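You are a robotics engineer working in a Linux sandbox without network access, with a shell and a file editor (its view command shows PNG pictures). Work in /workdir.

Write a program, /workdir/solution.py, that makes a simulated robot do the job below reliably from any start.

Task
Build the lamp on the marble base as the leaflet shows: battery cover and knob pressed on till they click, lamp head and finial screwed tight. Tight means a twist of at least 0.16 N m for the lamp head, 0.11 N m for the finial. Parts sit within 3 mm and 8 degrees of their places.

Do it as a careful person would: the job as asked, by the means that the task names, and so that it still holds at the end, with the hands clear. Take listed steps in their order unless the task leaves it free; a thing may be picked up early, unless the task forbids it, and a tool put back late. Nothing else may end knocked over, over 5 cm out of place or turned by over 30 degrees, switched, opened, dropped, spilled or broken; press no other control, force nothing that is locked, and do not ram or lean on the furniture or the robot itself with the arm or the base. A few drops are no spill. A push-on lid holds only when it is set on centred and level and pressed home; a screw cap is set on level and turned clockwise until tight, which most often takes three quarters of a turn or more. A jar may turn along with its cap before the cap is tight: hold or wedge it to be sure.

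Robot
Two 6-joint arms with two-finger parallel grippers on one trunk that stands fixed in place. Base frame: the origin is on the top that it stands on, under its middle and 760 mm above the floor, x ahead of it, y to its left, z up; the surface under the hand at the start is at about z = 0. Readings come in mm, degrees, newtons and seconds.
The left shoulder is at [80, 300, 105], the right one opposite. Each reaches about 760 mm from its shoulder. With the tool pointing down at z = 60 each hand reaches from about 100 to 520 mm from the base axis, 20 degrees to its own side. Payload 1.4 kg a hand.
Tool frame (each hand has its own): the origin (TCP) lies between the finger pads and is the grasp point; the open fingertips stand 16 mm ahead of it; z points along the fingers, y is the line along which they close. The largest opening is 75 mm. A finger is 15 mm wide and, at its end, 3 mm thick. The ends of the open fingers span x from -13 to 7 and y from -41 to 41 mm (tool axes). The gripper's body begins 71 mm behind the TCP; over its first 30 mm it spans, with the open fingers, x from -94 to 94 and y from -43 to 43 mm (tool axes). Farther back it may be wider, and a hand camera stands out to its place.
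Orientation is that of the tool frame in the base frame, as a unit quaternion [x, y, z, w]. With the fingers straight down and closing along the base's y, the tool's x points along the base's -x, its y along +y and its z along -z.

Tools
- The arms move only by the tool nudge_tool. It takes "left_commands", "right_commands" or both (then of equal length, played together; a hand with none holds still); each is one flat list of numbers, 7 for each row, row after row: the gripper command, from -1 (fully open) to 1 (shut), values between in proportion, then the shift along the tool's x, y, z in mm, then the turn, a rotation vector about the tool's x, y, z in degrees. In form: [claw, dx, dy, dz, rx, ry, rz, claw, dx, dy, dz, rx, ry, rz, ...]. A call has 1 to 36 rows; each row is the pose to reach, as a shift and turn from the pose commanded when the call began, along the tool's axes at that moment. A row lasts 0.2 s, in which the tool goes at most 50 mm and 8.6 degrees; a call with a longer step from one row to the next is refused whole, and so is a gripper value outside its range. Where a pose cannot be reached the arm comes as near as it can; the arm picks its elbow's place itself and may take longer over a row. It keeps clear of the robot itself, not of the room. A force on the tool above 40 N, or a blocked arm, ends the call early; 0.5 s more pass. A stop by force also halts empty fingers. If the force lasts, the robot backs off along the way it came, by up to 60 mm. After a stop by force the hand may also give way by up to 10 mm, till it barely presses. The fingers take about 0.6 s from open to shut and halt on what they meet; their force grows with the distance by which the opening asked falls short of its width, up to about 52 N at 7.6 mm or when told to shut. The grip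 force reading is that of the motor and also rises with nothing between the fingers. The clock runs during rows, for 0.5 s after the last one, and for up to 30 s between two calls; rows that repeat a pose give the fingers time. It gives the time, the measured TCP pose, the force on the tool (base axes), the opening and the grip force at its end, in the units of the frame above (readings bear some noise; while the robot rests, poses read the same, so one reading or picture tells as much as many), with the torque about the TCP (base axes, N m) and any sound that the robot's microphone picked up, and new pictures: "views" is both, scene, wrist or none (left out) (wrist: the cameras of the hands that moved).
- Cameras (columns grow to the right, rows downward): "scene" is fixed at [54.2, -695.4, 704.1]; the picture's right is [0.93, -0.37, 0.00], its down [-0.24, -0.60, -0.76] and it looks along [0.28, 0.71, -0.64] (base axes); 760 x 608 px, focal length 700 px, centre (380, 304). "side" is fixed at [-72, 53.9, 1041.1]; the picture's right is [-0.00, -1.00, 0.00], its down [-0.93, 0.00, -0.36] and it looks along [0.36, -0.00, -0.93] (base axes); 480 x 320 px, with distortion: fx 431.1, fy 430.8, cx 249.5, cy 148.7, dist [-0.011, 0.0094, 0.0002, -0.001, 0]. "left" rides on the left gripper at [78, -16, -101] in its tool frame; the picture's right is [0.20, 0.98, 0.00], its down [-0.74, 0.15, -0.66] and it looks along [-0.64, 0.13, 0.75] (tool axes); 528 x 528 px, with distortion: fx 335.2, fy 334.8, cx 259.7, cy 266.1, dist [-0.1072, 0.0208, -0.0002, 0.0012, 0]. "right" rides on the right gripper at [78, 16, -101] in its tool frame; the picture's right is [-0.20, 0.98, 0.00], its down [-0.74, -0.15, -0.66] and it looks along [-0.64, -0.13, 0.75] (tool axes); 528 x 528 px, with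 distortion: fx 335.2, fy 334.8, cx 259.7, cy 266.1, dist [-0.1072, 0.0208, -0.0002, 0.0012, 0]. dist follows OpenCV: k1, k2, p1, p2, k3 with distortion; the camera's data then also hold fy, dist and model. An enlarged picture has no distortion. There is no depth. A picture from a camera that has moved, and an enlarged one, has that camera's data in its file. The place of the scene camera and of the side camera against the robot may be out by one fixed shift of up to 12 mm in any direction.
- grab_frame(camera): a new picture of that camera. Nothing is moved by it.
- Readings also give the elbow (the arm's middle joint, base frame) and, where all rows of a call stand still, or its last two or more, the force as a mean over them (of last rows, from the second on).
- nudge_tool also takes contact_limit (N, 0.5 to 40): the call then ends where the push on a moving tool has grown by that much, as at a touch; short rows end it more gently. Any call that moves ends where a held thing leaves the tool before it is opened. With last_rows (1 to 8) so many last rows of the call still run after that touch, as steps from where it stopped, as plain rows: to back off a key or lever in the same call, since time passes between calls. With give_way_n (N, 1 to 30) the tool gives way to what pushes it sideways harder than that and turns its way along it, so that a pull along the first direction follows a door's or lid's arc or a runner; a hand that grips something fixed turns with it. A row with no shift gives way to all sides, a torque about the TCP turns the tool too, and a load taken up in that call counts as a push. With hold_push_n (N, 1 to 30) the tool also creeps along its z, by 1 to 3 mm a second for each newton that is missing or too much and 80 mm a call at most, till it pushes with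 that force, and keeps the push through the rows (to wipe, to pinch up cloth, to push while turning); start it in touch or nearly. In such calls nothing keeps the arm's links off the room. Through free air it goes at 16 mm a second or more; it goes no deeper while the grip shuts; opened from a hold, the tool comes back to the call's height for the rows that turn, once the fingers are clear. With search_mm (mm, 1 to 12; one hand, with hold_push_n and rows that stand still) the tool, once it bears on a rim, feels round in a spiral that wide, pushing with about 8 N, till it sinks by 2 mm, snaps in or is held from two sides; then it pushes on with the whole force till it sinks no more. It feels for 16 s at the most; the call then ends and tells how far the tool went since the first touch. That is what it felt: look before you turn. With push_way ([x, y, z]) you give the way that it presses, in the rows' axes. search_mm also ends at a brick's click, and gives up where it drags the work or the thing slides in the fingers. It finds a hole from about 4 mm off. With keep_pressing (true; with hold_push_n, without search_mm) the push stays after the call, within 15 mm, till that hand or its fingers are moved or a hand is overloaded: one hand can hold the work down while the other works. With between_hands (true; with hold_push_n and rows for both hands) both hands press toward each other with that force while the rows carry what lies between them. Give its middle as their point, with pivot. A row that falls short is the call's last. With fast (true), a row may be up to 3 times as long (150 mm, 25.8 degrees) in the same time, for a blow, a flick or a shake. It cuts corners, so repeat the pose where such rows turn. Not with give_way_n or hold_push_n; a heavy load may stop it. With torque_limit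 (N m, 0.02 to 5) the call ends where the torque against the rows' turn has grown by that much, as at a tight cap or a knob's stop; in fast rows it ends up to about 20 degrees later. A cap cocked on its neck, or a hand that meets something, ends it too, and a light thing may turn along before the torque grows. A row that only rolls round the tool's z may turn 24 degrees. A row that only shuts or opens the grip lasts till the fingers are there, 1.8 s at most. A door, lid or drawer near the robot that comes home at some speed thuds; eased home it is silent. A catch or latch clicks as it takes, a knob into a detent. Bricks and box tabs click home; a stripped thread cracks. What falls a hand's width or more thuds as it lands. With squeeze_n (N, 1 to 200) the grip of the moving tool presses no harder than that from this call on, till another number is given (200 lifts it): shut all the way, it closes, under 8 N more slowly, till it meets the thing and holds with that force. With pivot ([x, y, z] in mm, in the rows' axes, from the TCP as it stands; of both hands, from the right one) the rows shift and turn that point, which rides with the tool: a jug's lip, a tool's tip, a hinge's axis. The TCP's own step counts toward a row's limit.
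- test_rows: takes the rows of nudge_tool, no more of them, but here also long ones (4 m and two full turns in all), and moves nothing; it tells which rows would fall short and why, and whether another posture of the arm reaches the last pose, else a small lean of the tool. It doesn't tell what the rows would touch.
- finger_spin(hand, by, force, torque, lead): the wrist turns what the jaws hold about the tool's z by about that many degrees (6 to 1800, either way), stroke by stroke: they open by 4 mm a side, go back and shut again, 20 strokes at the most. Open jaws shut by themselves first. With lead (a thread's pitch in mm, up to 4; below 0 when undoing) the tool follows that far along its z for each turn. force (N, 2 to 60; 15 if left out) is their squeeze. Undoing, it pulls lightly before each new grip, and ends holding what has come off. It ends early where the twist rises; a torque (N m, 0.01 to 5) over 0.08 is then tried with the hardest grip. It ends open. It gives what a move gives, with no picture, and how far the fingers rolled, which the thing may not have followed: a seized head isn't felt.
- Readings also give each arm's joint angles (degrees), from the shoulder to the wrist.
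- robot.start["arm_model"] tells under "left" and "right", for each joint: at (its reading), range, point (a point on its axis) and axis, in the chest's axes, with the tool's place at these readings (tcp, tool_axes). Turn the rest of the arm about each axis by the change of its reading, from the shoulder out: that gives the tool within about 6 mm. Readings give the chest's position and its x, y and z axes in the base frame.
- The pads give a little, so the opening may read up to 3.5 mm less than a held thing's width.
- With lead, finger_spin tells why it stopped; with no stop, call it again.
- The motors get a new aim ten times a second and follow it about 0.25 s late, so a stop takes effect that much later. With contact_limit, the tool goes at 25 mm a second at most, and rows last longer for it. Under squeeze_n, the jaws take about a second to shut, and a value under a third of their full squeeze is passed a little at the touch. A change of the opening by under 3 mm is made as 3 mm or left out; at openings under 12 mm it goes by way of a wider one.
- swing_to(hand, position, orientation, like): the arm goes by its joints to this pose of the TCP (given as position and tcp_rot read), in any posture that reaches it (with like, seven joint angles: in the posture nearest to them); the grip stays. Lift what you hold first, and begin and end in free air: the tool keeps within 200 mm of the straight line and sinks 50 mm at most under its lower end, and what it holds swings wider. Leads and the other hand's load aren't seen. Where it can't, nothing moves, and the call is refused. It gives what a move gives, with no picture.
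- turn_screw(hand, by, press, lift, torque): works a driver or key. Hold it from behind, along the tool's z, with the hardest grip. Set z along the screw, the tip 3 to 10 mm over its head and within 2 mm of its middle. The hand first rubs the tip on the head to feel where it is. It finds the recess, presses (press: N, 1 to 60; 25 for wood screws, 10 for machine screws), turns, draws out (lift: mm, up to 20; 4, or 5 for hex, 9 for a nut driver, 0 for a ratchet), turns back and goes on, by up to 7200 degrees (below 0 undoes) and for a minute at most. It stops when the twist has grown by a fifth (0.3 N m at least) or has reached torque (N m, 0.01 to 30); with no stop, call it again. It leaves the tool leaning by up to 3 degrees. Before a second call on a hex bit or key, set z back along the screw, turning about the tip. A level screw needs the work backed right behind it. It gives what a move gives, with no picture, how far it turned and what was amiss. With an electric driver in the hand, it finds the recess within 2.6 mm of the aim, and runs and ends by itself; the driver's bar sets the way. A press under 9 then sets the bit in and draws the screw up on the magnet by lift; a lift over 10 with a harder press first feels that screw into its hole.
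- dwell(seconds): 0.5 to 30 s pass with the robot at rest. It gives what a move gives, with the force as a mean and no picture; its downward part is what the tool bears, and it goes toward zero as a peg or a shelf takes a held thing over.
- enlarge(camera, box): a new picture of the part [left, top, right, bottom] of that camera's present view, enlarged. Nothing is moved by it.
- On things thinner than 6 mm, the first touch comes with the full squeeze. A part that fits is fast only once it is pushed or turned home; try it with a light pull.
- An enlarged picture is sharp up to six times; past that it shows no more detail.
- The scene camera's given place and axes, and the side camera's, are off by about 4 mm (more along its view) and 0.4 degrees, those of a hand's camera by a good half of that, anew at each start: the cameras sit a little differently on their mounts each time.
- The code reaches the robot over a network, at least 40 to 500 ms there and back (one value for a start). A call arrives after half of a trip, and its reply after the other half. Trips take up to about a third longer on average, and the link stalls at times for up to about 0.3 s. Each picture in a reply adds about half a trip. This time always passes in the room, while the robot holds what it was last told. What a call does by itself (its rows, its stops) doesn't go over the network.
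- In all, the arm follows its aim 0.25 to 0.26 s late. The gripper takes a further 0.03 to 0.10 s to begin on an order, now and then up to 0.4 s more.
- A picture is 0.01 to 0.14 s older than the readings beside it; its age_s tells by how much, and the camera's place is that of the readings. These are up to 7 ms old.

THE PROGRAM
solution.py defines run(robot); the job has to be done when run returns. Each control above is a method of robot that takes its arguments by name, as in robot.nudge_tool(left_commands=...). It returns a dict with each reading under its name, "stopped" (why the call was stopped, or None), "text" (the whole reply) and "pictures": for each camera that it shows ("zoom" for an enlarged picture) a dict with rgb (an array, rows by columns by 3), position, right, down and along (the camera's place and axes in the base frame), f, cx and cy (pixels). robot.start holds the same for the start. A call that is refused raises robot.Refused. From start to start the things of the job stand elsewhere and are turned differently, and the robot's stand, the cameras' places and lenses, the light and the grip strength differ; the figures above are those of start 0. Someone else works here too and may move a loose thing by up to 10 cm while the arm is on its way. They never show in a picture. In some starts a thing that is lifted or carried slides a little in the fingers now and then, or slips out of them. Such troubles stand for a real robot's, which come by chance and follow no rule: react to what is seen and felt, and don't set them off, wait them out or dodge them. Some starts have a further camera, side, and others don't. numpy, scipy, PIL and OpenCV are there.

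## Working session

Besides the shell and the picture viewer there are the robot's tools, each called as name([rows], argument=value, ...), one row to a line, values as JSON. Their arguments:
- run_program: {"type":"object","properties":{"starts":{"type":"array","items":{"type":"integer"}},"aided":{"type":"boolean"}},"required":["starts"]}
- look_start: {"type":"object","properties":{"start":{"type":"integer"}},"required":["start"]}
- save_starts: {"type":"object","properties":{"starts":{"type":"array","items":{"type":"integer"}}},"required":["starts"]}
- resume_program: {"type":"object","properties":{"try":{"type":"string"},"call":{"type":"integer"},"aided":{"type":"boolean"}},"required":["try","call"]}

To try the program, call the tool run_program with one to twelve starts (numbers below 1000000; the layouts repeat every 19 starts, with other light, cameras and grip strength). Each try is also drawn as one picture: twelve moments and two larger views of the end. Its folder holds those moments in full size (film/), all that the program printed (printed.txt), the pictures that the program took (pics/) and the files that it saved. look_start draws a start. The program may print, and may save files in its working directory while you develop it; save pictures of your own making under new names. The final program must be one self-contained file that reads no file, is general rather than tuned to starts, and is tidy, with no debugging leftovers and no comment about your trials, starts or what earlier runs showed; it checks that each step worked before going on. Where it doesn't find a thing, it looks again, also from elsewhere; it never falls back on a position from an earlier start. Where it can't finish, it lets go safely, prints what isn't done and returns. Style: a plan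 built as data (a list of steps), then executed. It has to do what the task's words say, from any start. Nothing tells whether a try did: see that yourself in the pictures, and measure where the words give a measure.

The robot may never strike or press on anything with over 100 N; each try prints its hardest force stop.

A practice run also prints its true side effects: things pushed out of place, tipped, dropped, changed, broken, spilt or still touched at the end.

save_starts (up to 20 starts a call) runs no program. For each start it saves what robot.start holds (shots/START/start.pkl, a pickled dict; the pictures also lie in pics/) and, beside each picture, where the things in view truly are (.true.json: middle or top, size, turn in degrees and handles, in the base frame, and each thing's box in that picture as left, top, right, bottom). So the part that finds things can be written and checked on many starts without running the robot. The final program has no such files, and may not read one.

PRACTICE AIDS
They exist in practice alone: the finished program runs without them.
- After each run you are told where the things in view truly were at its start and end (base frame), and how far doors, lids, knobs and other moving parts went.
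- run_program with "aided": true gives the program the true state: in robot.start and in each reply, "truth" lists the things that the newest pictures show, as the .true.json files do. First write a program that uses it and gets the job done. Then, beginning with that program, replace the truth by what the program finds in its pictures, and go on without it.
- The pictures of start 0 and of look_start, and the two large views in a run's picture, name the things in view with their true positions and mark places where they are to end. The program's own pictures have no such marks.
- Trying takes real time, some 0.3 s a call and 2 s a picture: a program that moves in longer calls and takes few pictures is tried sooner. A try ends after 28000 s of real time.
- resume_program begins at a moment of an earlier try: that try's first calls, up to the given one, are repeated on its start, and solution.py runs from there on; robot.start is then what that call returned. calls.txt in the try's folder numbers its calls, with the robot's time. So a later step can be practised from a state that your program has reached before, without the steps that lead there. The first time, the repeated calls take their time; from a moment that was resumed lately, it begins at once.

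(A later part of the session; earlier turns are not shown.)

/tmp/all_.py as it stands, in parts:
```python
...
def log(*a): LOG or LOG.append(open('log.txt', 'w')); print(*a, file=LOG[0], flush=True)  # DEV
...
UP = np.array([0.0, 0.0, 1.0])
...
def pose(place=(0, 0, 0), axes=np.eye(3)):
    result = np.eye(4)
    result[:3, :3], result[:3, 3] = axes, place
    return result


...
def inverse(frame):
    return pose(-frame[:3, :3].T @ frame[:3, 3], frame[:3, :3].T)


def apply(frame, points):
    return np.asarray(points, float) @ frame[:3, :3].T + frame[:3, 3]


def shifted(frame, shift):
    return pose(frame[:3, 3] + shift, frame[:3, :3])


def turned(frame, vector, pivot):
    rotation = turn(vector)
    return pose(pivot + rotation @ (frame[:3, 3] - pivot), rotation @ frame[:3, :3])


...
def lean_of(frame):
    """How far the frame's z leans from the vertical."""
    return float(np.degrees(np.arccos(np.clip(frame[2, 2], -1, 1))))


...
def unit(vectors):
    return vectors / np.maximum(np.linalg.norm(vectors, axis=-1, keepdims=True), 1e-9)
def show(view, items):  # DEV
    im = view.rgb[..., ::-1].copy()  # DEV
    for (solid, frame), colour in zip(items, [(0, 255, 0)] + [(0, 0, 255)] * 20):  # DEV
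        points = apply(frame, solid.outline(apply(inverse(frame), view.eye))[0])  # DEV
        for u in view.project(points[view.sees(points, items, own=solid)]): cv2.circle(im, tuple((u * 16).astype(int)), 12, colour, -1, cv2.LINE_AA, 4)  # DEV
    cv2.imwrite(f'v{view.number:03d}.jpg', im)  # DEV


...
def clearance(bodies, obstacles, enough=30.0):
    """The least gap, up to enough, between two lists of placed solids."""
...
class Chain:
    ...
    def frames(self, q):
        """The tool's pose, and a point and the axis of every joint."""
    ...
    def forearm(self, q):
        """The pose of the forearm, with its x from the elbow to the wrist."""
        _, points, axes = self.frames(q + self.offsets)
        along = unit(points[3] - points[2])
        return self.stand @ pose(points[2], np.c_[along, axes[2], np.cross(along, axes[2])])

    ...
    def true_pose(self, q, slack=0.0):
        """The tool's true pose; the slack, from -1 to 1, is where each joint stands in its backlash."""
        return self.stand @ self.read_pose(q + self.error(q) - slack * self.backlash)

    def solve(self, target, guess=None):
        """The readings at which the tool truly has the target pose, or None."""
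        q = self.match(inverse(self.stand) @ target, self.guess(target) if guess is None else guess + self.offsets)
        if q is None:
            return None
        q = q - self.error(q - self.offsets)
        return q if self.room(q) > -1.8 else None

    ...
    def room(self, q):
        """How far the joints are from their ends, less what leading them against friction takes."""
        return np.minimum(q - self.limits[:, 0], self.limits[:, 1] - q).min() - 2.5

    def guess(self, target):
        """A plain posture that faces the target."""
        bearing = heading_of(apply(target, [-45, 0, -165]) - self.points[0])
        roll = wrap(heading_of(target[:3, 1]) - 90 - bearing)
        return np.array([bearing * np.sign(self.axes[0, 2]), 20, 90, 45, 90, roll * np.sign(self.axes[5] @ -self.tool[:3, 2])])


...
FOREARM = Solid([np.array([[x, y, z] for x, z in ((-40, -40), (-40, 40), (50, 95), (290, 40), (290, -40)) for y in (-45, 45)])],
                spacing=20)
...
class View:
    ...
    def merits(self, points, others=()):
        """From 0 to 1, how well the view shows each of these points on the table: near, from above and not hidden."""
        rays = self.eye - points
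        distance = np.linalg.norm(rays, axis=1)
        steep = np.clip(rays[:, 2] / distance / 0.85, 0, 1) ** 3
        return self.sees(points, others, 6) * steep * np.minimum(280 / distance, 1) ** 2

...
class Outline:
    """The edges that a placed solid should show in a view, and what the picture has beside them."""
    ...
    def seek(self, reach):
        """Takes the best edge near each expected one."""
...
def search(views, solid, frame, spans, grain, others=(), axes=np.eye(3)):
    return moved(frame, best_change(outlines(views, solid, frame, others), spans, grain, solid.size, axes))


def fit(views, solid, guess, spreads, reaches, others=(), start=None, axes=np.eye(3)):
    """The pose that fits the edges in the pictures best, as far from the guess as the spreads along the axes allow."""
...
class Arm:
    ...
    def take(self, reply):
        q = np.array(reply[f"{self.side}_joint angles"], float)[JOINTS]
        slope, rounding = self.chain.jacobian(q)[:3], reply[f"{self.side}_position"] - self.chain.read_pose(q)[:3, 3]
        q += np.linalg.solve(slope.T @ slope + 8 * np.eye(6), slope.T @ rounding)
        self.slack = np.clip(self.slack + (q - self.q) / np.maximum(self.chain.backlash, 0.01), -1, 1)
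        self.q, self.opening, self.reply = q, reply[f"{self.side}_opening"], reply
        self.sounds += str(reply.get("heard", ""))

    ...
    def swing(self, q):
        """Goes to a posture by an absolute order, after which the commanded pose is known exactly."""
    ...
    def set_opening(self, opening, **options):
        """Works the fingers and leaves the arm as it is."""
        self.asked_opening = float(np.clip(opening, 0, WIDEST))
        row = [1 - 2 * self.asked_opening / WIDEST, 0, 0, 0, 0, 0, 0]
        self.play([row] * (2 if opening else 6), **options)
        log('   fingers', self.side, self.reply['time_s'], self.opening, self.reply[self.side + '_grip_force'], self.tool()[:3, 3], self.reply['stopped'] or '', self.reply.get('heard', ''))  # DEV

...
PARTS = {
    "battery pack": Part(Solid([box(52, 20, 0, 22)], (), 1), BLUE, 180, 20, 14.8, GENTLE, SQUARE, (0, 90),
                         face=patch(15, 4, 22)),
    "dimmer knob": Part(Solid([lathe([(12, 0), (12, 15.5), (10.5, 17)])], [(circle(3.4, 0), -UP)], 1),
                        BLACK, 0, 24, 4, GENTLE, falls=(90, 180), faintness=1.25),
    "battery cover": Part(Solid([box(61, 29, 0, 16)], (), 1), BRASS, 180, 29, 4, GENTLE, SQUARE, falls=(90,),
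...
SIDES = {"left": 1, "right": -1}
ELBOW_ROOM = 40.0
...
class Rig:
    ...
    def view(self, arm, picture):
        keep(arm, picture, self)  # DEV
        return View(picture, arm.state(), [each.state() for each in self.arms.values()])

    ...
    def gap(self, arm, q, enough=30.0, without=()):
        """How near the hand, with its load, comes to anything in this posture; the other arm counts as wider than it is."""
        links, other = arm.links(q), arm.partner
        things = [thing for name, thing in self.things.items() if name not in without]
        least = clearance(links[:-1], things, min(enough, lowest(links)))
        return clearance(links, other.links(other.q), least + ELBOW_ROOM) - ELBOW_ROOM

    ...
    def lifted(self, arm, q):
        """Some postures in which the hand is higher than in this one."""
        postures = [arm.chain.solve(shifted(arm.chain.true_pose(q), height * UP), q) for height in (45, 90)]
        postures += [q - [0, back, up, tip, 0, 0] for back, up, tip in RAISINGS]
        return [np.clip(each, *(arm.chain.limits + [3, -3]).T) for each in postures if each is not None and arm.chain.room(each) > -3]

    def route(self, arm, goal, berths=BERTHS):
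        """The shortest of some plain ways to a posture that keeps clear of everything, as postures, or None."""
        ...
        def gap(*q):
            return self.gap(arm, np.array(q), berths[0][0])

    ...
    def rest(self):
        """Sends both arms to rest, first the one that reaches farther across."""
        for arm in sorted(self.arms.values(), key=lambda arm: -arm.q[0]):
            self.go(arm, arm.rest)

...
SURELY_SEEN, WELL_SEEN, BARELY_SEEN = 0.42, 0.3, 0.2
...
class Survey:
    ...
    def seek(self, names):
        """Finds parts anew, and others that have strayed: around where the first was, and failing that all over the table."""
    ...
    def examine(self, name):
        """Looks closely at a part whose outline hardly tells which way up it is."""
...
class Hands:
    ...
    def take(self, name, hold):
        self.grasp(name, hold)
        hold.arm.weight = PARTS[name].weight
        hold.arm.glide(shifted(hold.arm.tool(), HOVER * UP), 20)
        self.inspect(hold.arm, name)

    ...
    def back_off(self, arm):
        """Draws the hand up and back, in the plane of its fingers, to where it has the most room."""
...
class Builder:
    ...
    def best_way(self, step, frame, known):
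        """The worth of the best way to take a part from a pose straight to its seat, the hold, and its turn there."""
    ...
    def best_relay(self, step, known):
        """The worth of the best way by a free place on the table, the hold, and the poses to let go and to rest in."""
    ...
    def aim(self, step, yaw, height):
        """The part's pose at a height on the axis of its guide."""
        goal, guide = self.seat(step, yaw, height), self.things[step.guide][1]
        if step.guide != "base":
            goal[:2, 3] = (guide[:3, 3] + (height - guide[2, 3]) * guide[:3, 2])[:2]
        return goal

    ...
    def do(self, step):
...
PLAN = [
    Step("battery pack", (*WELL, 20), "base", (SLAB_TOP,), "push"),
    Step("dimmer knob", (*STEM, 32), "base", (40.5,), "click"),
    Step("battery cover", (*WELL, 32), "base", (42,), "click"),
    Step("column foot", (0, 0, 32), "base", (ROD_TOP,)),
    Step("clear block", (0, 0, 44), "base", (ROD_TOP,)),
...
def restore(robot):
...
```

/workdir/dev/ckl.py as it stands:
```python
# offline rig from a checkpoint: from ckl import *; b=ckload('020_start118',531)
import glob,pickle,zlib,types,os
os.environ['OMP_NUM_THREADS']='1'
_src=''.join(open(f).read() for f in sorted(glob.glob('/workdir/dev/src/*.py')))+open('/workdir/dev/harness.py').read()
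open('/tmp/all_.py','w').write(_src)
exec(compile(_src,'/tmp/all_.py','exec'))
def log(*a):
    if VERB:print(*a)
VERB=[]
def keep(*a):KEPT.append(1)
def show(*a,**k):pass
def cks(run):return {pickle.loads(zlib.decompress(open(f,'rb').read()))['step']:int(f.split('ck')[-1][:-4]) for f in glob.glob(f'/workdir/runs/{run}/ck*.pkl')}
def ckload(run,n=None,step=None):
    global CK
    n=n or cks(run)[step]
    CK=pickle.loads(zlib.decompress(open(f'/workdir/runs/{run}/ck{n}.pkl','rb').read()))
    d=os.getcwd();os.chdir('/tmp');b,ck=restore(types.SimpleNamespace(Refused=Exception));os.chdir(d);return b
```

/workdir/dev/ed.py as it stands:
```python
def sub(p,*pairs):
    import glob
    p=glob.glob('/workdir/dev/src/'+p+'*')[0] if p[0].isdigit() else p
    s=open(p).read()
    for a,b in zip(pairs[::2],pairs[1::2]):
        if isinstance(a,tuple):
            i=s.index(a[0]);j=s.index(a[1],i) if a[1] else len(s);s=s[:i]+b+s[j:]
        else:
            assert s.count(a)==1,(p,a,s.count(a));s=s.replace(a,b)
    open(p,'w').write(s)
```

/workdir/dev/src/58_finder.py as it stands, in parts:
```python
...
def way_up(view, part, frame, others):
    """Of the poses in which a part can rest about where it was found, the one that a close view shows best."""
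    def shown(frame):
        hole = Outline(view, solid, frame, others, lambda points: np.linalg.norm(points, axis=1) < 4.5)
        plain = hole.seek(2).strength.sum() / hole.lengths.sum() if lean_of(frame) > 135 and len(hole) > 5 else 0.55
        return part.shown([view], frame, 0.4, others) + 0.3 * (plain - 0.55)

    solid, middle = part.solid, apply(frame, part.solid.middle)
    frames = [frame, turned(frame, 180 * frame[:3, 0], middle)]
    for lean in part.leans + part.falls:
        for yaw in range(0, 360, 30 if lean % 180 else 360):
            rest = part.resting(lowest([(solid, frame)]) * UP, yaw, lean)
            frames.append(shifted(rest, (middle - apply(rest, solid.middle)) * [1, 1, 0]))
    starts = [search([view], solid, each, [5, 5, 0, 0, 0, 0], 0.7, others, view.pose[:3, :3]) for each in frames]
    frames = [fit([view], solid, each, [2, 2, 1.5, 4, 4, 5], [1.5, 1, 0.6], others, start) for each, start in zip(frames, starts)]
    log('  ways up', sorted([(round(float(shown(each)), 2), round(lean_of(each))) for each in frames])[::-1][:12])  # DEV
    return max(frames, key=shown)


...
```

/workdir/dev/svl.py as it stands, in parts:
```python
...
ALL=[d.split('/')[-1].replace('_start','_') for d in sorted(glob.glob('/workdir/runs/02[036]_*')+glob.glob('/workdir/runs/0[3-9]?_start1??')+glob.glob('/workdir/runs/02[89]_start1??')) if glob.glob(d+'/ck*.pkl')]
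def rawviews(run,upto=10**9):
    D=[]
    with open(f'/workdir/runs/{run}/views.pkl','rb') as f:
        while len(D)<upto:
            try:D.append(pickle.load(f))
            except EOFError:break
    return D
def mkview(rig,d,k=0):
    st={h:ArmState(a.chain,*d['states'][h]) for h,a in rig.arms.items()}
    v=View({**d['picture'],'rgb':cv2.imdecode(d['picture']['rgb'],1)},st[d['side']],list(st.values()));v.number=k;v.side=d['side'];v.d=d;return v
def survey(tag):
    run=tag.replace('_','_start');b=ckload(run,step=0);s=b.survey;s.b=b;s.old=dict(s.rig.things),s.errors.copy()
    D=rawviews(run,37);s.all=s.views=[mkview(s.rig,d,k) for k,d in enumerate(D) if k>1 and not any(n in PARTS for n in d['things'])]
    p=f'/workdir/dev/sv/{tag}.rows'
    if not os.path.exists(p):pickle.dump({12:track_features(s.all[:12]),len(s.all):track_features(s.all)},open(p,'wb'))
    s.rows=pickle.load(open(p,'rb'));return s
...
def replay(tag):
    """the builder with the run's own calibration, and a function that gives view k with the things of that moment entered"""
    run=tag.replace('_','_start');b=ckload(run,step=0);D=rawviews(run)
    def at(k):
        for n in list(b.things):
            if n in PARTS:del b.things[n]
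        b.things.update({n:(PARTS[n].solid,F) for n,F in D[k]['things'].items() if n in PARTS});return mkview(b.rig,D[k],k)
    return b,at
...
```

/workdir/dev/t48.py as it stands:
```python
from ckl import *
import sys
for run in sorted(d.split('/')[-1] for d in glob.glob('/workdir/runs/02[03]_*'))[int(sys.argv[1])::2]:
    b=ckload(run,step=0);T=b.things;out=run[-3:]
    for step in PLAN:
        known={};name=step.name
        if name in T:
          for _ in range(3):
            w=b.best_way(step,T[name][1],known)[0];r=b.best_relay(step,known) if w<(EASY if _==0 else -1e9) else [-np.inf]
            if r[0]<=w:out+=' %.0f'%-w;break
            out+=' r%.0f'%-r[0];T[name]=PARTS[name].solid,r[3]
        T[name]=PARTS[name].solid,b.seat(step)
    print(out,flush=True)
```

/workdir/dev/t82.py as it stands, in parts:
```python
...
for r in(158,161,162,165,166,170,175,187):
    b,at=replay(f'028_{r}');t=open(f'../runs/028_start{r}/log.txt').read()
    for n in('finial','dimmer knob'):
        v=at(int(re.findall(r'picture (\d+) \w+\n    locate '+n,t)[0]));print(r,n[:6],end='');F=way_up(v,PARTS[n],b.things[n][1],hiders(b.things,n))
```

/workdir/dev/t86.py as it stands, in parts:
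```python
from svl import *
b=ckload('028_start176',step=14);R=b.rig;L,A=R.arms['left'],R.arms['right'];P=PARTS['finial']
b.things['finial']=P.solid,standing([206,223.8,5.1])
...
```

```bash
cd /workdir/dev; cat > t87.py <<'E'
from svl import *
import re
b=ckload('028_start176',step=14);R=b.rig;L,A=R.arms['left'],R.arms['right'];P=PARTS['finial']
def outreach(c,q):
    _,p,a=c.frames(q);return (p[4]-p[0])@np.cross(a[1],UP)
print(outreach(L.chain,L.rest),outreach(A.chain,A.rest))
D=rawviews('029_start176',46);t=open('../runs/029_start176/log.txt').read().splitlines();k=int(t[447].split()[1]);d=D[k]
F=D[k-1]['things']['finial'];b.things['finial']=P.solid,D[k-2]['things']['finial']
r=b.best_relay(PLAN[14],{});print(r[0],r[1].arm.side,r[2][:3,3]);del b.things['finial']
L.q,L.slack,L.opening=d['states']['left'];L.load=P.solid,d['held']['left'];A.q=A.rest-[70,0,0,0,0,0]
tool=r[2]@inverse(L.load[1]);g=L.chain.solve(shifted(tool,32*UP));print(L.q,g,R.gap(L,L.q),R.gap(L,g),outreach(L.chain,L.q),outreach(L.chain,g),R.route(L,g))
print([round(R.gap(L,q)) for q in np.linspace(L.q,g,12)])
O=[]
for tag in ALL[-14:]:
    D=rawviews(tag.replace('_','_start'));o=sorted((round(outreach(R.arms[s].chain,d['states'][s][0])),k) for k,d in enumerate(D) for s in SIDES);print(tag,o[:4],sum(x[0]<50 for x in o))
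E
python3 t87.py
```

```text
147.33137443409524 147.3565271433401
-26.777759961071876 left [234.21 -15.31  14.94]
[ 59.59 -25.19 141.9   69.99 130.81  99.7 ] [ 80.76  32.98  91.62  69.81 120.14 -64.96] 17.710270298490414 10.154772517016283 184.02045627185962 419.3318097373845 [array([ 59.59, -25.19, 131.9 ,  79.99, 130.81,  99.7 ]), array([ 80.76,  32.98,  91.62,  69.81, 120.14, -64.96])]
[18, 22, 24, 14, 17, 30, 30, 30, 30, 30, 25, 10]
026_168 [(123, 5), (125, 11), (136, 2), (136, 3)] 0
026_169 [(123, 11), (124, 5), (136, 2), (136, 3)] 0
028_158 [(124, 11), (125, 5), (137, 2), (137, 3)] 0
028_161 [(125, 5), (125, 11), (138, 2), (138, 3)] 0
028_162 [(124, 5), (125, 11), (134, 2), (134, 3)] 0
028_165 [(118, 214), (118, 215), (118, 216), (118, 217)] 0
028_166 [(123, 11), (124, 5), (136, 2), (136, 3)] 0
028_167 [(123, 11), (124, 5), (128, 220), (128, 221)] 0
028_170 [(108, 211), (108, 216), (108, 217), (123, 5)] 0
028_173 [(124, 5), (125, 11), (137, 2), (137, 3)] 0
028_175 [(124, 5), (125, 11), (136, 2), (136, 3)] 0
028_176 [(123, 5), (125, 11), (135, 2), (135, 3)] 0
028_182 [(124, 5), (125, 11), (135, 2), (135, 3)] 0
028_187 [(107, 210), (124, 5), (126, 11), (133, 2)] 0
```

```bash
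cd /workdir/dev; sed -n 428,449p ../runs/029_start176/log.txt | grep -v 'follow short\|tap\|settle' | cut -c1-150; cat > t87.py <<'E'
from svl import *
b=ckload('028_start176',step=14);R=b.rig;L,A=R.arms['left'],R.arms['right'];P=PARTS['finial']
D=rawviews('029_start176',46)
for k in(39,40,41,42):print(k,D[k]['things']['finial'][:3].ravel())
print([n for n in b.things if n not in D[40]['things'] or np.abs(b.things[n][1]-D[40]['things'][n]).max()>.01])
b.things['finial']=P.solid,D[40]['things']['finial'];known={}
print(b.best_way(PLAN[14],b.things['finial'][1],known)[0])
r=b.best_relay(PLAN[14],known);print(r[0],r[1].arm.side,r[2][:3,3],r[1].worth,180-lean_of(b.things['finial'][1]@r[1].grip),180-lean_of(r[2]@r[1].grip))
print(L.chain.true_pose(D[8]['states']['left'][0])[:3],(b.things['finial'][1]@r[1].grip)[:3])
E
python3 t87.py
```

```text
  examined finial [ 0.51 -0.71 -1.04] 180 179
  way -inf ('left', 174, np.float64(-9.7)) relay -33.769191810509156 [102, 90]
   send left 29 2105.9 [201.01 221.15  64.76] lag [-0.12  0.45  0.77 -0.97  0.07  0.12] F [-0.5, -0.3, 0.9] 36.2  
  picture 40 left
  picture 41 left
    locate finial [0.94 0.45 0.53] [ 0.   -0.    0.18] support 0.66 0.21
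   send left 9 2109.0 [200.48 221.5   24.98] lag [-0.42  0.22  0.71 -0.61 -0.84 -0.6 ] F [-1.6, -0.1, 1.3] 36.2  
    landed 13.0 0.6
  picture 42 left
    locate finial [ 1.58 -1.07  0.94] [ 0.   -0.    0.19] support 0.59 0.35
   send left 4 2111.2 [202.53 220.69  24.99] lag [ 0.05 -0.01 -0.03 -0.65  0.01 -0.1 ] F [0.6, 1.6, 1.0] 36.2  
   fingers left 2113.5 22.0 24.4 [202.54 220.7   24.99]  
   send left 8 2115.7 [202.16 221.68  64.  ] lag [ 0.28 -0.11 -1.37  0.99 -0.13 -0.34] F [0.1, 0.2, -2.8] 22.0  
  picture 43 left
    inspect finial [ 1.28  0.5  -0.4 ] [-0.08 -0.08  0.06] held y 0.04 support 0.66
39 [  1.     0.     0.   205.11   0.    -1.     0.   224.59   0.    -0.    -1.    28.99]
40 [ -0.61   0.79   0.   205.11   0.79   0.61   0.   224.59  -0.     0.    -1.    28.99]
41 [ -0.61   0.79   0.   205.11   0.79   0.61   0.   224.59  -0.     0.    -1.    28.99]
42 [ -0.61   0.79   0.   206.05   0.79   0.61   0.   225.05   0.     0.    -1.    29.52]
['finial']
-inf
-26.777759961071876 left [234.21 -15.31  14.94] -7.296735690149064 43.0 35.21462195558624
[[ -0.6   -0.49   0.64 200.63]
 [ -0.32   0.87   0.37 216.67]
 [ -0.74   0.02  -0.68  29.7 ]] [[ -0.58  -0.61   0.54 200.27]
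 [ -0.44   0.79   0.41 220.89]
 [ -0.68   0.    -0.73  23.67]]
```

```bash
cd /workdir/dev; cat > t87.py <<'E'
from svl import *
b=ckload('028_start176',step=14);R=b.rig;L,A=R.arms['left'],R.arms['right'];P=PARTS['finial']
D=rawviews('029_start176',46);d=D[43]
b.things['finial']=P.solid,D[40]['things']['finial'];b.hands.tried=[L.chain.true_pose(D[8]['states']['left'][0])]
r=b.best_relay(PLAN[14],{});print(r[0],r[1].arm.side,r[2][:3,3],r[1].worth);del b.things['finial']
L.q,L.slack,L.opening=d['states']['left'];L.load=P.solid,d['held']['left'];A.q=A.rest-[70,0,0,0,0,0]
tool=r[2]@inverse(L.load[1]);g=L.chain.solve(shifted(tool,32*UP));print(L.q,g,R.gap(L,L.q),R.gap(L,g),R.route(L,g))
print([round(R.gap(L,q)) for q in np.linspace(L.q,g,12)])
for q in R.lifted(L,g):print(q,[round(R.gap(L,p)) for p in np.linspace(q,g,8)])
E
python3 t87.py
```

```text
-33.769191810509156 left [202.25 -48.53  14.94] -22.296735690149063
[ 59.59 -25.19 141.9   69.99 130.81  99.7 ] [ 85.89  40.15  79.73  77.46 118.74 -59.21] 17.710270298490414 -26.12440087764614 None
[18, 25, 29, 24, 28, 30, 30, 30, 26, 6, -10, -26]
[ 85.77  37.91  73.04  85.   118.78 -59.34] [-35, -33, -32, -29, -29, -29, -27, -26]
[ 85.89  40.15  69.73  85.   118.74 -59.21] [-36, -34, -31, -31, -31, -30, -27, -26]
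[ 85.89  30.15  79.73  85.   118.74 -59.21] [-23, -25, -29, -29, -31, -29, -29, -26]
[ 85.89  28.15  69.73  85.   118.74 -59.21] [-24, -29, -24, -28, -30, -33, -29, -26]
[ 85.89  15.15  79.73  85.   118.74 -59.21] [-8, -13, -15, -22, -22, -28, -30, -26]
[ 85.89  15.15  69.73  77.46 118.74 -59.21] [-6, -13, -22, -22, -26, -27, -32, -26]
[ 85.89   0.15  89.73  77.46 118.74 -59.21] [2, 3, -8, -11, -19, -22, -29, -26]
[ 85.89   0.15  69.73  77.46 118.74 -59.21] [1, 1, -1, -10, -22, -25, -29, -26]
[ 85.89  30.15  54.73  77.46 118.74 -59.21] [-34, -36, -36, -32, -30, -33, -32, -26]
```

```bash
cd /workdir/dev; cat > p_.py <<'E'
from ed import sub
sub('20',('    def room(self, q):','    def guess('),'''    def room(self, q):
        """How far the joints are from their ends, less what leading them against friction takes.

        It also runs out as the wrist comes in toward the first joint's axis, where the arm cannot follow the tool."""
        _, points, axes = self.frames(q)
        outreach = (points[4] - points[0]) @ [axes[1, 1], -axes[1, 0], 0]
        return min(np.minimum(q - self.limits[:, 0], self.limits[:, 1] - q).min() - 2.5, (outreach - 70) / 5)

''')
sub('45','''        self.load, self.weight = None, 0.0
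''','''        self.retreats = [self.rest - [aside, 0, 0, 0, 0, 0] for aside in (0, 35, 70)]
        self.load, self.weight = None, 0.0
''')
sub('55','[other.rest - [aside, 0, 0, 0, 0, 0] for aside in (0, 35, 70)]','other.retreats',
'''        if body_gap < 4:
''','''        other_arm = [(FOREARM, arm.partner.chain.forearm(arm.partner.retreats[-1]))]
        if body_gap < 4 or clearance(body, other_arm, ELBOW_ROOM) < ELBOW_ROOM:
''')
E
python3 p_.py; cat > exp.py <<'E'
def run(robot):
    b, ck = restore(robot)
    try:
        F = b.things['finial']
        for k in range(6):
            b.survey.examine('finial'); b.things['finial'] = F
    except Exception: log(traceback.format_exc()); print(traceback.format_exc()[-200:])
E
python3 build.py exp.py ../runs/028_start176/ck800.pkl
```

```text
calls 800 step 14
2394 lines
```

resume_program(try="028_start176", call=800)

```text
start 176: the program ran to its end; ended at 1735 s after 19 calls; force stops 0; side effects: none; picture: runs/030_start176/film.png
truly, at the start (base frame, mm): column foot middle [256.0, -265.0, 11.0], turned 39.0 degrees; clear block middle [341.0, -421.0, 13.0], turned 157.0 degrees; spacer ring middle [314.0, -233.0, 10.0], turned -147.0 degrees; amber block middle [486.0, -188.0, 17.0], turned -86.0 degrees; spacer ring middle [367.0, -203.0, 10.0], turned -56.0 degrees; green block middle [425.0, -217.0, 15.0], turned -102.0 degrees; spacer ring middle [242.0, -206.0, 10.0], turned 24.0 degrees; red bead middle [471.0, -359.0, 15.0], turned 171.0 degrees; battery pack middle [253.0, 245.0, 16.0], turned -145.0 degrees; diffuser tube middle [223.0, 112.0, 26.0], turned -86.0 degrees; lampshade middle [412.0, 195.0, 49.0], turned -86.0 degrees; battery cover middle [289.0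, 135.0, 13.0], turned 2.0 degrees; dimmer knob middle [292.0, 340.0, 9.0], turned -18.0 degrees; lamp head middle [476.0, -293.0, 19.0], turned -150.0 degrees; finial middle [187.0, 250.0, 17.0], turned -86.0 degrees; lamp parts tray middle [381.0, -268.0, 6.0], turned -86.0 degrees
truly, at the end (base frame, mm): column foot middle [395.0, -33.0, 38.0], turned 118.0 degrees; clear block middle [394.0, -33.0, 57.0], turned -87.0 degrees; spacer ring middle [394.0, -32.0, 109.0], turned -128.0 degrees; amber block middle [395.0, -32.0, 92.0], turned -86.0 degrees; spacer ring middle [395.0, -32.0, 75.0], turned -37.0 degrees; green block middle [395.0, -32.0, 124.0], turned -87.0 degrees; spacer ring middle [394.0, -32.0, 139.0], turned 88.0 degrees; red bead middle [394.0, -33.0, 153.0], turned -66.0 degrees; battery pack middle [398.0, -84.0, 31.0], turned -86.0 degrees; diffuser tube middle [394.0, -32.0, 199.0], turned -111.0 degrees; lampshade middle [395.0, -32.0, 194.0], turned -85.0 degrees; battery cover middle [398.0, -84.0, 40.0], turned -86.0 degrees; dimmer knob middle [390.0, 20.0, 41.0], turned -54.0 degrees; lamp head middle [394.0, -32.0, 203.0], turned 129.0 degrees; finial middle [187.0, 250.0, 17.0], turned -86.0 degrees; lamp parts tray middle [338.0, 190.0, 6.0], turned -86.0 degrees
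truly, parts that move: kettle lid turns from 0 (shut) to 82 (open) degrees: -0 at the start, -0 to -0 on the way, -0 at the end
```

```bash
cd /workdir/dev; grep 'ways up' ../runs/030_start176/log.txt | cut -c1-90; cat > t84.py <<'E'
from svl import *
import re
def hole(view,part,frame,others):
    e=Outline(view,part.solid,frame,others,lambda p:np.linalg.norm(p,axis=1)<4.5);out=[]
    for r in(2,1.2):
        s=e.seek(r).strength/e.lengths;out+=[s.mean(),np.percentile(s,30)]
    return np.array(out)
def go(v,n,frame,others=()):
    part=PARTS[n];solid=part.solid;middle=apply(frame,solid.middle)
    each=frame if lean_of(frame)>90 else turned(frame,180*frame[:3,0],middle)
    st=search([v],solid,each,[5,5,0,0,0,0],.7,others,v.pose[:3,:3]);F=fit([v],solid,each,[2,2,1.5,4,4,5],[1.5,1,.6],others,st)
    print(n[:6],round(lean_of(F)),hole(v,part,F,others))
b=ckload('028_start176',step=14)
for run,ks in(('028_start176',(244,271)),('029_start176',(5,31,35,39,47,75,103,131)),('030_start176',range(2,8))):
    D=rawviews(run);print(run)
    for k in ks:go(mkview(b.rig,D[k]),'finial',D[k]['things']['finial'])
for r in(158,166,173,182):
    b,at=replay(f'028_{r}');t=open(f'../runs/028_start{r}/log.txt').read()
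    for n in('finial','dimmer knob'):
        v=at(int(re.findall(r'picture (\d+) \w+\n    locate '+n,t)[0]));print(r,end=' ');go(v,n,b.things[n][1])
E
python3 t84.py
```

```text
  ways up [(0.73, 0), (0.73, 0), (0.44, 179), (0.44, 179), (0.32, 125), (0.27, 161), (0.27
  ways up [(0.69, 0), (0.69, 0), (0.4, 179), (0.4, 179), (0.38, 56), (0.29, 123), (0.28, 5
  ways up [(0.68, 0), (0.68, 0), (0.4, 179), (0.4, 179), (0.3, 56), (0.3, 55), (0.28, 88),
  ways up [(0.67, 0), (0.67, 0), (0.39, 179), (0.39, 179), (0.38, 57), (0.31, 122), (0.29,
  ways up [(0.73, 0), (0.73, 0), (0.43, 179), (0.43, 179), (0.33, 125), (0.33, 58), (0.3, 
  ways up [(0.69, 0), (0.69, 0), (0.42, 179), (0.42, 179), (0.34, 53), (0.28, 56), (0.26, 
028_start176
finial 179 [0.74 0.69 0.78 0.75]
finial 163 [0.62 0.56 0.7  0.68]
029_start176
finial 179 [0.77 0.77 0.7  0.6 ]
finial 180 [0.79 0.77 0.73 0.65]
finial 180 [0.73 0.71 0.67 0.59]
finial 179 [0.86 0.88 0.86 0.89]
finial 179 [0.69 0.67 0.64 0.57]
finial 179 [0.83 0.84 0.85 0.86]
finial 179 [0.71 0.66 0.62 0.57]
finial 177 [0.72 0.67 0.53 0.48]
030_start176
finial 179 [0.06 0.01 0.04 0.01]
finial 179 [0.03 0.   0.02 0.  ]
finial 179 [0.06 0.01 0.01 0.  ]
finial 179 [0.03 0.   0.02 0.  ]
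finial 179 [0.05 0.   0.02 0.  ]
finial 179 [0.1  0.01 0.07 0.01]
158 finial 179 [0.32 0.13 0.05 0.  ]
158 dimmer 178 [0.02 0.01 0.02 0.01]
166 finial 180 [0.41 0.26 0.07 0.  ]
166 dimmer 177 [0.02 0.02 0.03 0.02]
173 finial 179 [0.43 0.27 0.09 0.03]
173 dimmer 177 [0.01 0.   0.01 0.  ]
182 finial 180 [0.41 0.19 0.07 0.02]
182 dimmer 178 [0.08 0.03 0.04 0.01]
```

```bash
cd /workdir/dev; cat > p_.py <<'E'
from ed import sub
sub('58',('''    """Of the poses in which a part can rest about''','''    solid, middle = part.solid, apply(frame, part.solid.middle)
    frames = [frame, turned'''),'''    """Of the poses in which a part can rest about where it was found, the one that a close view shows best.

    If it is upside down, the hole in its foot has to show."""
    def shown(frame):
        sure = part.shown([view], frame, 0.4, others)
        hole = Outline(view, solid, frame, others, lambda points: np.linalg.norm(points, axis=1) < 4.5)
        if lean_of(frame) > 135 and len(hole) > 5:
            sure += 0.8 * (hole.seek(1.3).strength.sum() / hole.lengths.sum() - WELL_SEEN)
        return sure

''')
E
python3 p_.py; cat > exp.py <<'E'
def run(robot):
    b, ck = restore(robot)
    try:
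        for a in b.rig.arms.values():
            a.take(robot.start); a.swing(a.q)
        a.set_opening(30); b.hands.back_off(a)
        b.survey.seek(['finial'])
        b.do(PLAN[14]); b.rig.rest()
    except Exception: log(traceback.format_exc()); print(traceback.format_exc()[-200:])
ATTEMPTS = 3
E
python3 build.py exp.py ../runs/028_start176/ck800.pkl
```

```text
calls 800 step 14
2401 lines
```

resume_program(try="028_start176", call=818)

```text
start 176: the program ran to its end; ended at 2620 s after 315 calls; force stops 0; side effects: none; picture: runs/031_start176/film.png
truly, at the start (base frame, mm): column foot middle [256.0, -265.0, 11.0], turned 39.0 degrees; clear block middle [341.0, -421.0, 13.0], turned 157.0 degrees; spacer ring middle [314.0, -233.0, 10.0], turned -147.0 degrees; amber block middle [486.0, -188.0, 17.0], turned -86.0 degrees; spacer ring middle [367.0, -203.0, 10.0], turned -56.0 degrees; green block middle [425.0, -217.0, 15.0], turned -102.0 degrees; spacer ring middle [242.0, -206.0, 10.0], turned 24.0 degrees; red bead middle [471.0, -359.0, 15.0], turned 171.0 degrees; battery pack middle [253.0, 245.0, 16.0], turned -145.0 degrees; diffuser tube middle [223.0, 112.0, 26.0], turned -86.0 degrees; lampshade middle [412.0, 195.0, 49.0], turned -86.0 degrees; battery cover middle [289.0, 135.0, 13.0], turned 2.0 degrees; dimmer knob middle [292.0, 340.0, 9.0], turned -18.0 degrees; lamp head middle [476.0, -293.0, 19.0], turned -150.0 degrees; finial middle [187.0, 250.0, 17.0], turned -86.0 degrees; lamp parts tray middle [381.0, -268.0, 6.0], turned -86.0 degrees
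truly, at the end (base frame, mm): column foot middle [395.0, -33.0, 38.0], turned 118.0 degrees; clear block middle [394.0, -33.0, 57.0], turned -87.0 degrees; spacer ring middle [394.0, -32.0, 109.0], turned -129.0 degrees; amber block middle [395.0, -32.0, 92.0], turned -87.0 degrees; spacer ring middle [395.0, -32.0, 75.0], turned -37.0 degrees; green block middle [395.0, -32.0, 124.0], turned -87.0 degrees; spacer ring middle [394.0, -32.0, 139.0], turned 88.0 degrees; red bead middle [394.0, -33.0, 153.0], turned -67.0 degrees; battery pack middle [399.0, -84.0, 31.0], turned -86.0 degrees; diffuser tube middle [394.0, -32.0, 199.0], turned -115.0 degrees; lampshade middle [394.0, -33.0, 194.0], turned -91.0 degrees; battery cover middle [399.0, -84.0, 40.0], turned -86.0 degrees; dimmer knob middle [390.0, 20.0, 41.0], turned -55.0 degrees; lamp head middle [395.0, -32.0, 203.0], turned 125.0 degrees; finial middle [395.0, -32.0, 249.0], turned 28.0 degrees; kettle lid middle [469.0, 456.0, 215.0], turned to -0.0 degrees (shut 0.0, open 82.0)
truly, parts that move: kettle lid turns from 0 (shut) to 82 (open) degrees: -0 at the start, -0 to -0 on the way, -0 at the end
finial: the finial is not in the fingers as it should be
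finial: the right arm finds no free way
```

```bash
cd /workdir/dev; grep -n 'TROUBLE\|found finial\|  way \|ways up\|examined\|locate\|inspect\|HALT\|sight\|PULL\|CHECK' ../runs/031_start176/log.txt | cut -c1-190; grep STROKE ../runs/031_start176/log.txt | cut -c1-60 | tail -5
```

```text
23:  found finial [206.91 216.62  28.96] -1 180 0.8
29:  ways up [(0.95, 180), (0.95, 179), (0.83, 164), (0.75, 164), (0.74, 0), (0.74, 0), (0.6, 166), (0.4, 59), (0.3, 166), (0.3, 122), (0.3, 57), (0.3, 52)]
30:  examined finial [ 0.47  0.51 -1.22] 180 180
31:  way -inf ('left', 158, np.float64(-6.5)) relay -26.324209981841626 [102, 90]
36:    locate finial [0.82 0.78 0.81] [ 0.  -0.  -0.3] support 0.67 0.21
42:    locate finial [ 1.23 -0.57  0.32] [ 0.   -0.   -0.13] support 0.65 0.37
51:    inspect finial [ 0.36  0.45 -0.11] [-0.12 -0.48  0.11] held y 0.09 support 0.68
77:  found finial [247.7   -0.28  11.79] -58 90 0.59
83:  ways up [(0.7, 90), (0.7, 90), (0.66, 91), (0.66, 91), (0.34, 56), (0.33, 89), (0.32, 87), (0.32, 53), (0.31, 3), (0.3, 55), (0.28, 121), (0.28, 55)]
84:  examined finial [ 1.41  1.3  -1.83] 90 90
85:  way -17.016358063731467 ('left', 68, np.float64(-6.9)) relay -inf []
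93:    locate finial [ 0.63 -0.76 -0.1 ] [-0.    0.    0.07] support 0.27 0.06
99:    locate finial [ 0.85 -0.55 -0.03] [-0.    0.    0.02] support 0.27 0.09
108:    inspect finial [-1.15 -0.14 -1.26] [ 0.03  1.32 -0.08] held y -0.1 support 0.26
109:TROUBLE the finial is not in the fingers as it should be ['    self.inspect(hold.arm, name)', '  File "solution.py", line 1832, in inspect']
137:  found finial [226.72 -10.32  11.82] 123 90 0.64
143:  ways up [(0.57, 90), (0.57, 90), (0.38, 90), (0.38, 90), (0.28, 122), (0.26, 54), (0.25, 89), (0.24, 54), (0.23, 55), (0.21, 54), (0.21, 2), (0.2, 165)]
144:  examined finial [-0.73  2.04 -2.07] 90 90
145:  way -17.265772061397715 ('right', 84, np.float64(-7.2)) relay -inf []
156:    locate finial [-0.43  0.7  -0.72] [-0.    0.   -0.26] support 0.61 0.07
162:    locate finial [1.48 1.02 0.14] [-0.    0.   -0.57] support 0.7 0.13
177:    inspect finial [1.74 0.12 0.23] [-0.02  0.81  0.09] held y -0.1 support 0.62
184:TROUBLE the right arm finds no free way ['    self.go(arm, goals[0])', '  File "solution.py", line 1210, in go']
212:  found finial [245.14   0.92  11.7 ] -54 90 0.62
220:  ways up [(0.62, 91), (0.62, 91), (0.52, 90), (0.38, 88), (0.29, 121), (0.29, 2), (0.28, 56), (0.28, 55), (0.28, 54), (0.27, 54), (0.26, 55), (0.26, 52)]
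221:  examined finial [-16.28 -11.63  -1.4 ] 90 91
222:  way -32.367700173399996 ('right', 85, np.float64(-22.3)) relay -24.149465373550697 [91, 91]
230:    locate finial [ 3.15  0.54 -0.02] [-0.    0.    0.53] support 0.63 0.11
236:    locate finial [ 0.51 -0.48  0.16] [-0.    0.   -0.03] support 0.62 0.14
248:    inspect finial [ 1.19 -0.34 -0.93] [-0.02  0.5  -0.05] held y -0.26 support 0.56
274:  found finial [265.18 -29.19  11.66] 1 90 0.65
280:  ways up [(0.55, 91), (0.54, 91), (0.43, 90), (0.43, 90), (0.4, 124), (0.4, 53), (0.37, 55), (0.35, 92), (0.34, 163), (0.33, 122), (0.33, 55), (0.32, 163)]
281:  examined finial [ 1.49 -0.03 -1.25] 90 91
282:  way -17.219055448534668 ('left', 91, np.float64(-6.3)) relay -inf []
294:    locate finial [ 1.01 -0.87 -0.71] [ 0.   -0.   -0.76] support 0.59 0.07
300:    locate finial [0.9  0.2  0.58] [ 0.   -0.    0.21] support 0.72 0.08
306:    inspect finial [ 0.64  0.15 -0.23] [0.01 0.95 0.11] held y -0.22 support 0.64
317:    sight [-1.03  1.31  0.73] [-0.79 -0.55  0.  ] support [0.64 0.67] off [ -2.02  -0.07 263.66] lean 1.2 [42, 43]
338:    sight [-0.2   0.82  0.47] [ 0.29  0.56 -0.01] support [0.  0.7] off [ -0.32   0.41 248.6 ] lean 1.1 [44, 45]
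382:    sight [-0.17  0.44 -0.83] [-0.41 -0.34  0.  ] support [0.64 0.  ] off [ -0.22   0.91 243.84] lean 1.1 [46, 47]
390:    PULL [-0.14  0.17  0.79]
401:    locate finial [ 1.5  -0.26 -1.29] [ 0. -0. -0.] support 0.47 0.1
407:    locate finial [-0.27  0.74 -0.14] [ 0. -0.  0.] support 0.62 0.43
629:   HALT right 2547.7 [405.44 -32.33 258.1 ] F [-0.4, 1.1, 0.3] 22.0 stopped in row 8 (right hand): the torque grew by the amount asked
704:    sight [0.7  0.28 0.8 ] [-0.19  0.44 -0.  ] support [0.55 0.  ] off [  0.73   0.21 238.1 ] lean 0.5 [51, 52]
706:    CHECK finial [0.73 0.21 0.8 ] 0.5
    STROKE 22 30.0 26 felt 0.18 turned [ -0.41   0.69 -28.96
    STROKE 23 30.0 26 felt 0.13 turned [ -0.31   0.39 -28.81
    STROKE 24 30.0 29 felt 0.1 turned [ -0.34   0.47 -28.87]
    STROKE 25 30.0 33 felt 0.12 turned [ -0.58   0.56 -28.89
    STROKE 26 30.0 37 felt 0.18 turned [ -0.73   0.62 -28.55
```

```bash
cd /workdir/dev; grep STROKE ../runs/031_start176/log.txt | cut -c1-36 | tr -s ' ' | sed 's/STROKE//;s/felt//' | tr '\n' '|'; echo; cat > t87.py <<'E'
from svl import *
b=ckload('028_start176',step=14);R=b.rig;L,A=R.arms['left'],R.arms['right'];P=PARTS['finial']
t=open('../runs/031_start176/log.txt').read().splitlines();k=int(t[175].split()[1]);D=rawviews('031_start176',46);d=D[k]
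b.things['finial']=P.solid,D[k-3]['things']['finial']
w,h,yaw=b.best_way(PLAN[14],b.things['finial'][1],{});print(w,h.arm.side);del b.things['finial']
A.q,A.slack,A.opening=d['states']['right'];A.load=P.solid,d['held']['right'];L.q=L.rest-[70,0,0,0,0,0]
g=A.chain.solve(b.aim(PLAN[14],yaw,244+18)@inverse(A.load[1]));print(A.q,g,R.gap(A,A.q),R.gap(A,g),R.route(A,g))
pr=lambda a,c:[round(R.gap(A,p)) for p in np.linspace(a,c,14)]
print(pr(A.q,g),pr(A.q,A.rest),pr(A.rest,g))
for q in R.lifted(A,g):print(q,pr(A.rest,q),pr(q,g)[::3])
for q in R.lifted(A,A.q):print(q,pr(A.q,q)[::3],pr(q,A.rest))
E
python3 t87.py
```

```text
  0 90 26  -0.01 turned|  1 90 26  0.01 turned |  2 90 26  0.02 turned |  3 90 26  0.01 turned |  4 90 26  0.01 turned |  5 90 26  -0.0 turned |  6 90 26  0.04 turned |  7 90 26  0.03 turned |  8 90 26  0.03 turned |  9 90 26  0.06 turned |  10 90 26  0.02 turned|  11 90 26  0.06 turned|  12 90 26  0.06 turned|  13 90 26  -0.0 turned|  14 90 26  0.03 turned|  15 90 26  -0.01 turne|  16 90 26  -0.0 turned|  17 90 26  0.04 turned|  18 90 26  0.01 turned|  19 90 26  0.02 turned|  20 90 26  0.04 turned|  21 90 26  inf turned |  22 30.0 26  0.18 turn|  23 30.0 26  0.13 turn|  24 30.0 29  0.1 turne|  25 30.0 33  0.12 turn|  26 30.0 37  0.18 turn|
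-17.265772061397715 right
[54.39 32.28 79.8  77.31 87.11 21.5 ] [ 39.34 -16.74 124.1   -8.43  94.68  -0.27] 12.453519647676814 17.523582289578897 None
[12, 1, -13, -19, -25, -30, -31, -33, -35, -36, -39, -22, -3, 18] [12, -15, -34, -37, -21, -2, 20, 30, 30, 30, 30, 30, 30, 30] [30, 30, 30, 30, 30, 30, 30, 30, 30, 30, 30, 26, 21, 18]
[ 39.24 -16.43 113.65   1.71  94.58  -0.28] [30, 30, 30, 30, 30, 30, 30, 30, 30, 30, 30, 30, 30, 30] [30, 30, 30, 30, 21]
[ 39.15 -14.44 101.78  11.62  94.49  -0.29] [30, 30, 30, 30, 30, 30, 30, 30, 30, 30, 30, 30, 30, 30] [30, 30, 30, 30, 24]
[ 39.34 -16.74 114.1    1.57  94.68  -0.27] [30, 30, 30, 30, 30, 30, 30, 30, 30, 30, 30, 30, 30, 30] [30, 30, 30, 30, 21]
[ 39.34 -26.74 124.1    1.57  94.68  -0.27] [30, 30, 30, 30, 30, 30, 30, 30, 30, 30, 30, 30, 30, 30] [30, 30, 30, 27, 20]
[ 39.34 -28.74 114.1    1.57  94.68  -0.27] [30, 30, 30, 30, 30, 30, 30, 30, 30, 30, 30, 30, 30, 30] [30, 30, 30, 30, 28]
[ 39.34 -41.74 124.1    1.57  94.68  -0.27] [30, 30, 30, 30, 30, 30, 30, 30, 30, 30, 30, 30, 30, 30] [30, 30, 30, 30, 28]
[ 39.34 -41.74 114.1   -8.43  94.68  -0.27] [30, 30, 30, 30, 30, 30, 30, 30, 30, 30, 30, 30, 30, 30] [30, 30, 30, 30, 30]
[ 39.34 -56.74 134.1   -8.43  94.68  -0.27] [30, 30, 30, 30, 30, 30, 30, 30, 30, 30, 30, 30, 30, 30] [30, 30, 30, 30, 30]
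[ 39.34 -26.74  99.1   -8.43  94.68  -0.27] [30, 30, 30, 30, 30, 30, 30, 30, 30, 30, 30, 30, 30, 30] [30, 30, 30, 30, 30]
[54.3  31.78 70.34 85.   87.12 21.41] [12, 4, 0, 1, 1] [2, -17, -31, -18, 0, 19, 30, 30, 30, 30, 30, 30, 30, 30]
[54.39 32.28 69.8  85.   87.11 21.5 ] [12, 4, 1, 2, 2] [3, -17, -31, -20, -1, 19, 30, 30, 30, 30, 30, 30, 30, 30]
[54.39 22.28 79.8  85.   87.11 21.5 ] [12, 0, 2, 6, 9] [9, 2, -4, 0, 16, 30, 30, 30, 30, 30, 30, 30, 30, 30]
[54.39 20.28 69.8  85.   87.11 21.5 ] [12, 1, 5, 9, 13] [18, 10, 18, 28, 30, 30, 30, 30, 30, 30, 30, 30, 30, 30]
[54.39  7.28 79.8  85.   87.11 21.5 ] [12, 2, 10, 18, 29] [30, 30, 30, 30, 30, 30, 30, 30, 30, 30, 30, 30, 30, 30]
[54.39  7.28 69.8  77.31 87.11 21.5 ] [12, 4, 12, 28, 30] [30, 30, 30, 30, 30, 30, 30, 30, 30, 30, 30, 30, 30, 30]
[54.39 -7.72 89.8  77.31 87.11 21.5 ] [12, 5, 14, 30, 30] [30, 30, 30, 30, 30, 30, 30, 30, 30, 30, 30, 30, 30, 30]
[54.39 -7.72 69.8  77.31 87.11 21.5 ] [12, 8, 26, 30, 30] [30, 30, 30, 30, 30, 30, 30, 30, 30, 30, 30, 30, 30, 30]
[54.39 22.28 54.8  77.31 87.11 21.5 ] [12, 4, 16, 29, 30] [30, 30, 29, 24, 28, 30, 30, 30, 30, 30, 30, 30, 30, 30]
```

```bash
cd /workdir/dev; cat > p_.py <<'E'
from ed import sub
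sub('55',('RAISINGS = ','\n\n\nclass Rig'),'''# Changes of the first four joints that raise the hand, or draw it in or aside from under something.
RAISINGS = [(0, 0, -10, 10), (0, -10, 0, 10), (0, -12, -10, 10), (0, -25, 0, 10), (0, -25, -10, 0), (0, -40, 10, 0),
            (0, -40, -10, 0), (0, -10, -25, 0), (0, -30, 25, 0), (12, -12, 0, 0), (-12, -12, 0, 0)]''',
'[q - [0, back, up, tip, 0, 0] for back, up, tip in RAISINGS]','[q + [*change, 0, 0] for change in RAISINGS]')
sub('58','If it is upside down, the hole in its foot has to show.','If its foot faces the camera, the hole in it has to show.',
'if lean_of(frame) > 135 and len(hole) > 5:','if unit(middle - view.eye) @ frame[:3, 2] > 0.45 and len(hole) > 5:')
sub('60','''lambda view: view.merits(probes, others).mean()))''','''lambda view: view.merits(probes, others).mean() * (
            0.1 + abs(unit(middle - view.eye) @ frame[:3, 2])) ** 3, 60))''')
E
python3 p_.py; python3 t87.py | head -2;  python3 t87.py | tail -3; time python3 t48.py 0 | tail -22 | cut -c1-200
```

```text
-17.265772061397715 right
[54.39 32.28 79.8  77.31 87.11 21.5 ] [ 39.34 -16.74 124.1   -8.43  94.68  -0.27] 12.453519647676814 17.523582289578897 [array([66.39, 20.28, 79.8 , 77.31, 87.11, 21.5 ]), array([ 39.15, -14.44, 101.78,  11.62,  94.49,  -0.29]), array([ 39.34, -16.74, 124.1 ,  -8.43,  94.68,  -0.27])]
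[ 54.39   2.28 104.8   77.31  87.11  21.5 ] [12, 3, 12, 28, 30] [30, 30, 30, 30, 30, 30, 30, 30, 30, 30, 30, 30, 30, 30]
[66.39 20.28 79.8  77.31 87.11 21.5 ] [12, 18, 30, 30, 30] [30, 30, 30, 22, 26, 30, 30, 30, 30, 30, 30, 30, 30, 30]
[42.39 20.28 79.8  77.31 87.11 21.5 ] [12, -6, -24, -37, -39] [-38, -31, -14, 1, 17, 30, 30, 30, 30, 30, 30, 30, 30, 30]
114 14 12 16 10 11 10 11 17 10 17 9 13 11 10 17
116 r86 r25 15 12 16 11 11 21 10 17 11 9 10 17 10 10 14
118 18 18 18 9 11 10 10 11 9 10 10 r20 15 13 10 16
130 17 13 18 r29 11 10 10 10 9 13 13 10 13 12 10 16
139 14 12 16 9 11 10 10 11 10 10 20 r20 15 10 10 15
142 16 12 23 12 11 12 10 10 11 13 23 14 11 10 14
144 14 12 17 9 10 15 17 9 11 10 9 13 11 10 14
146 18 15 17 9 8 8 9 9 8 10 9 13 11 11 16
148 15 15 18 18 13 10 13 10 10 10 9 16 12 10 21
151 14 12 16 13 11 9 11 13 11 11 10 13 12 10 15
real	5m18.999s
user	5m17.055s
sys	0m0.114s
```

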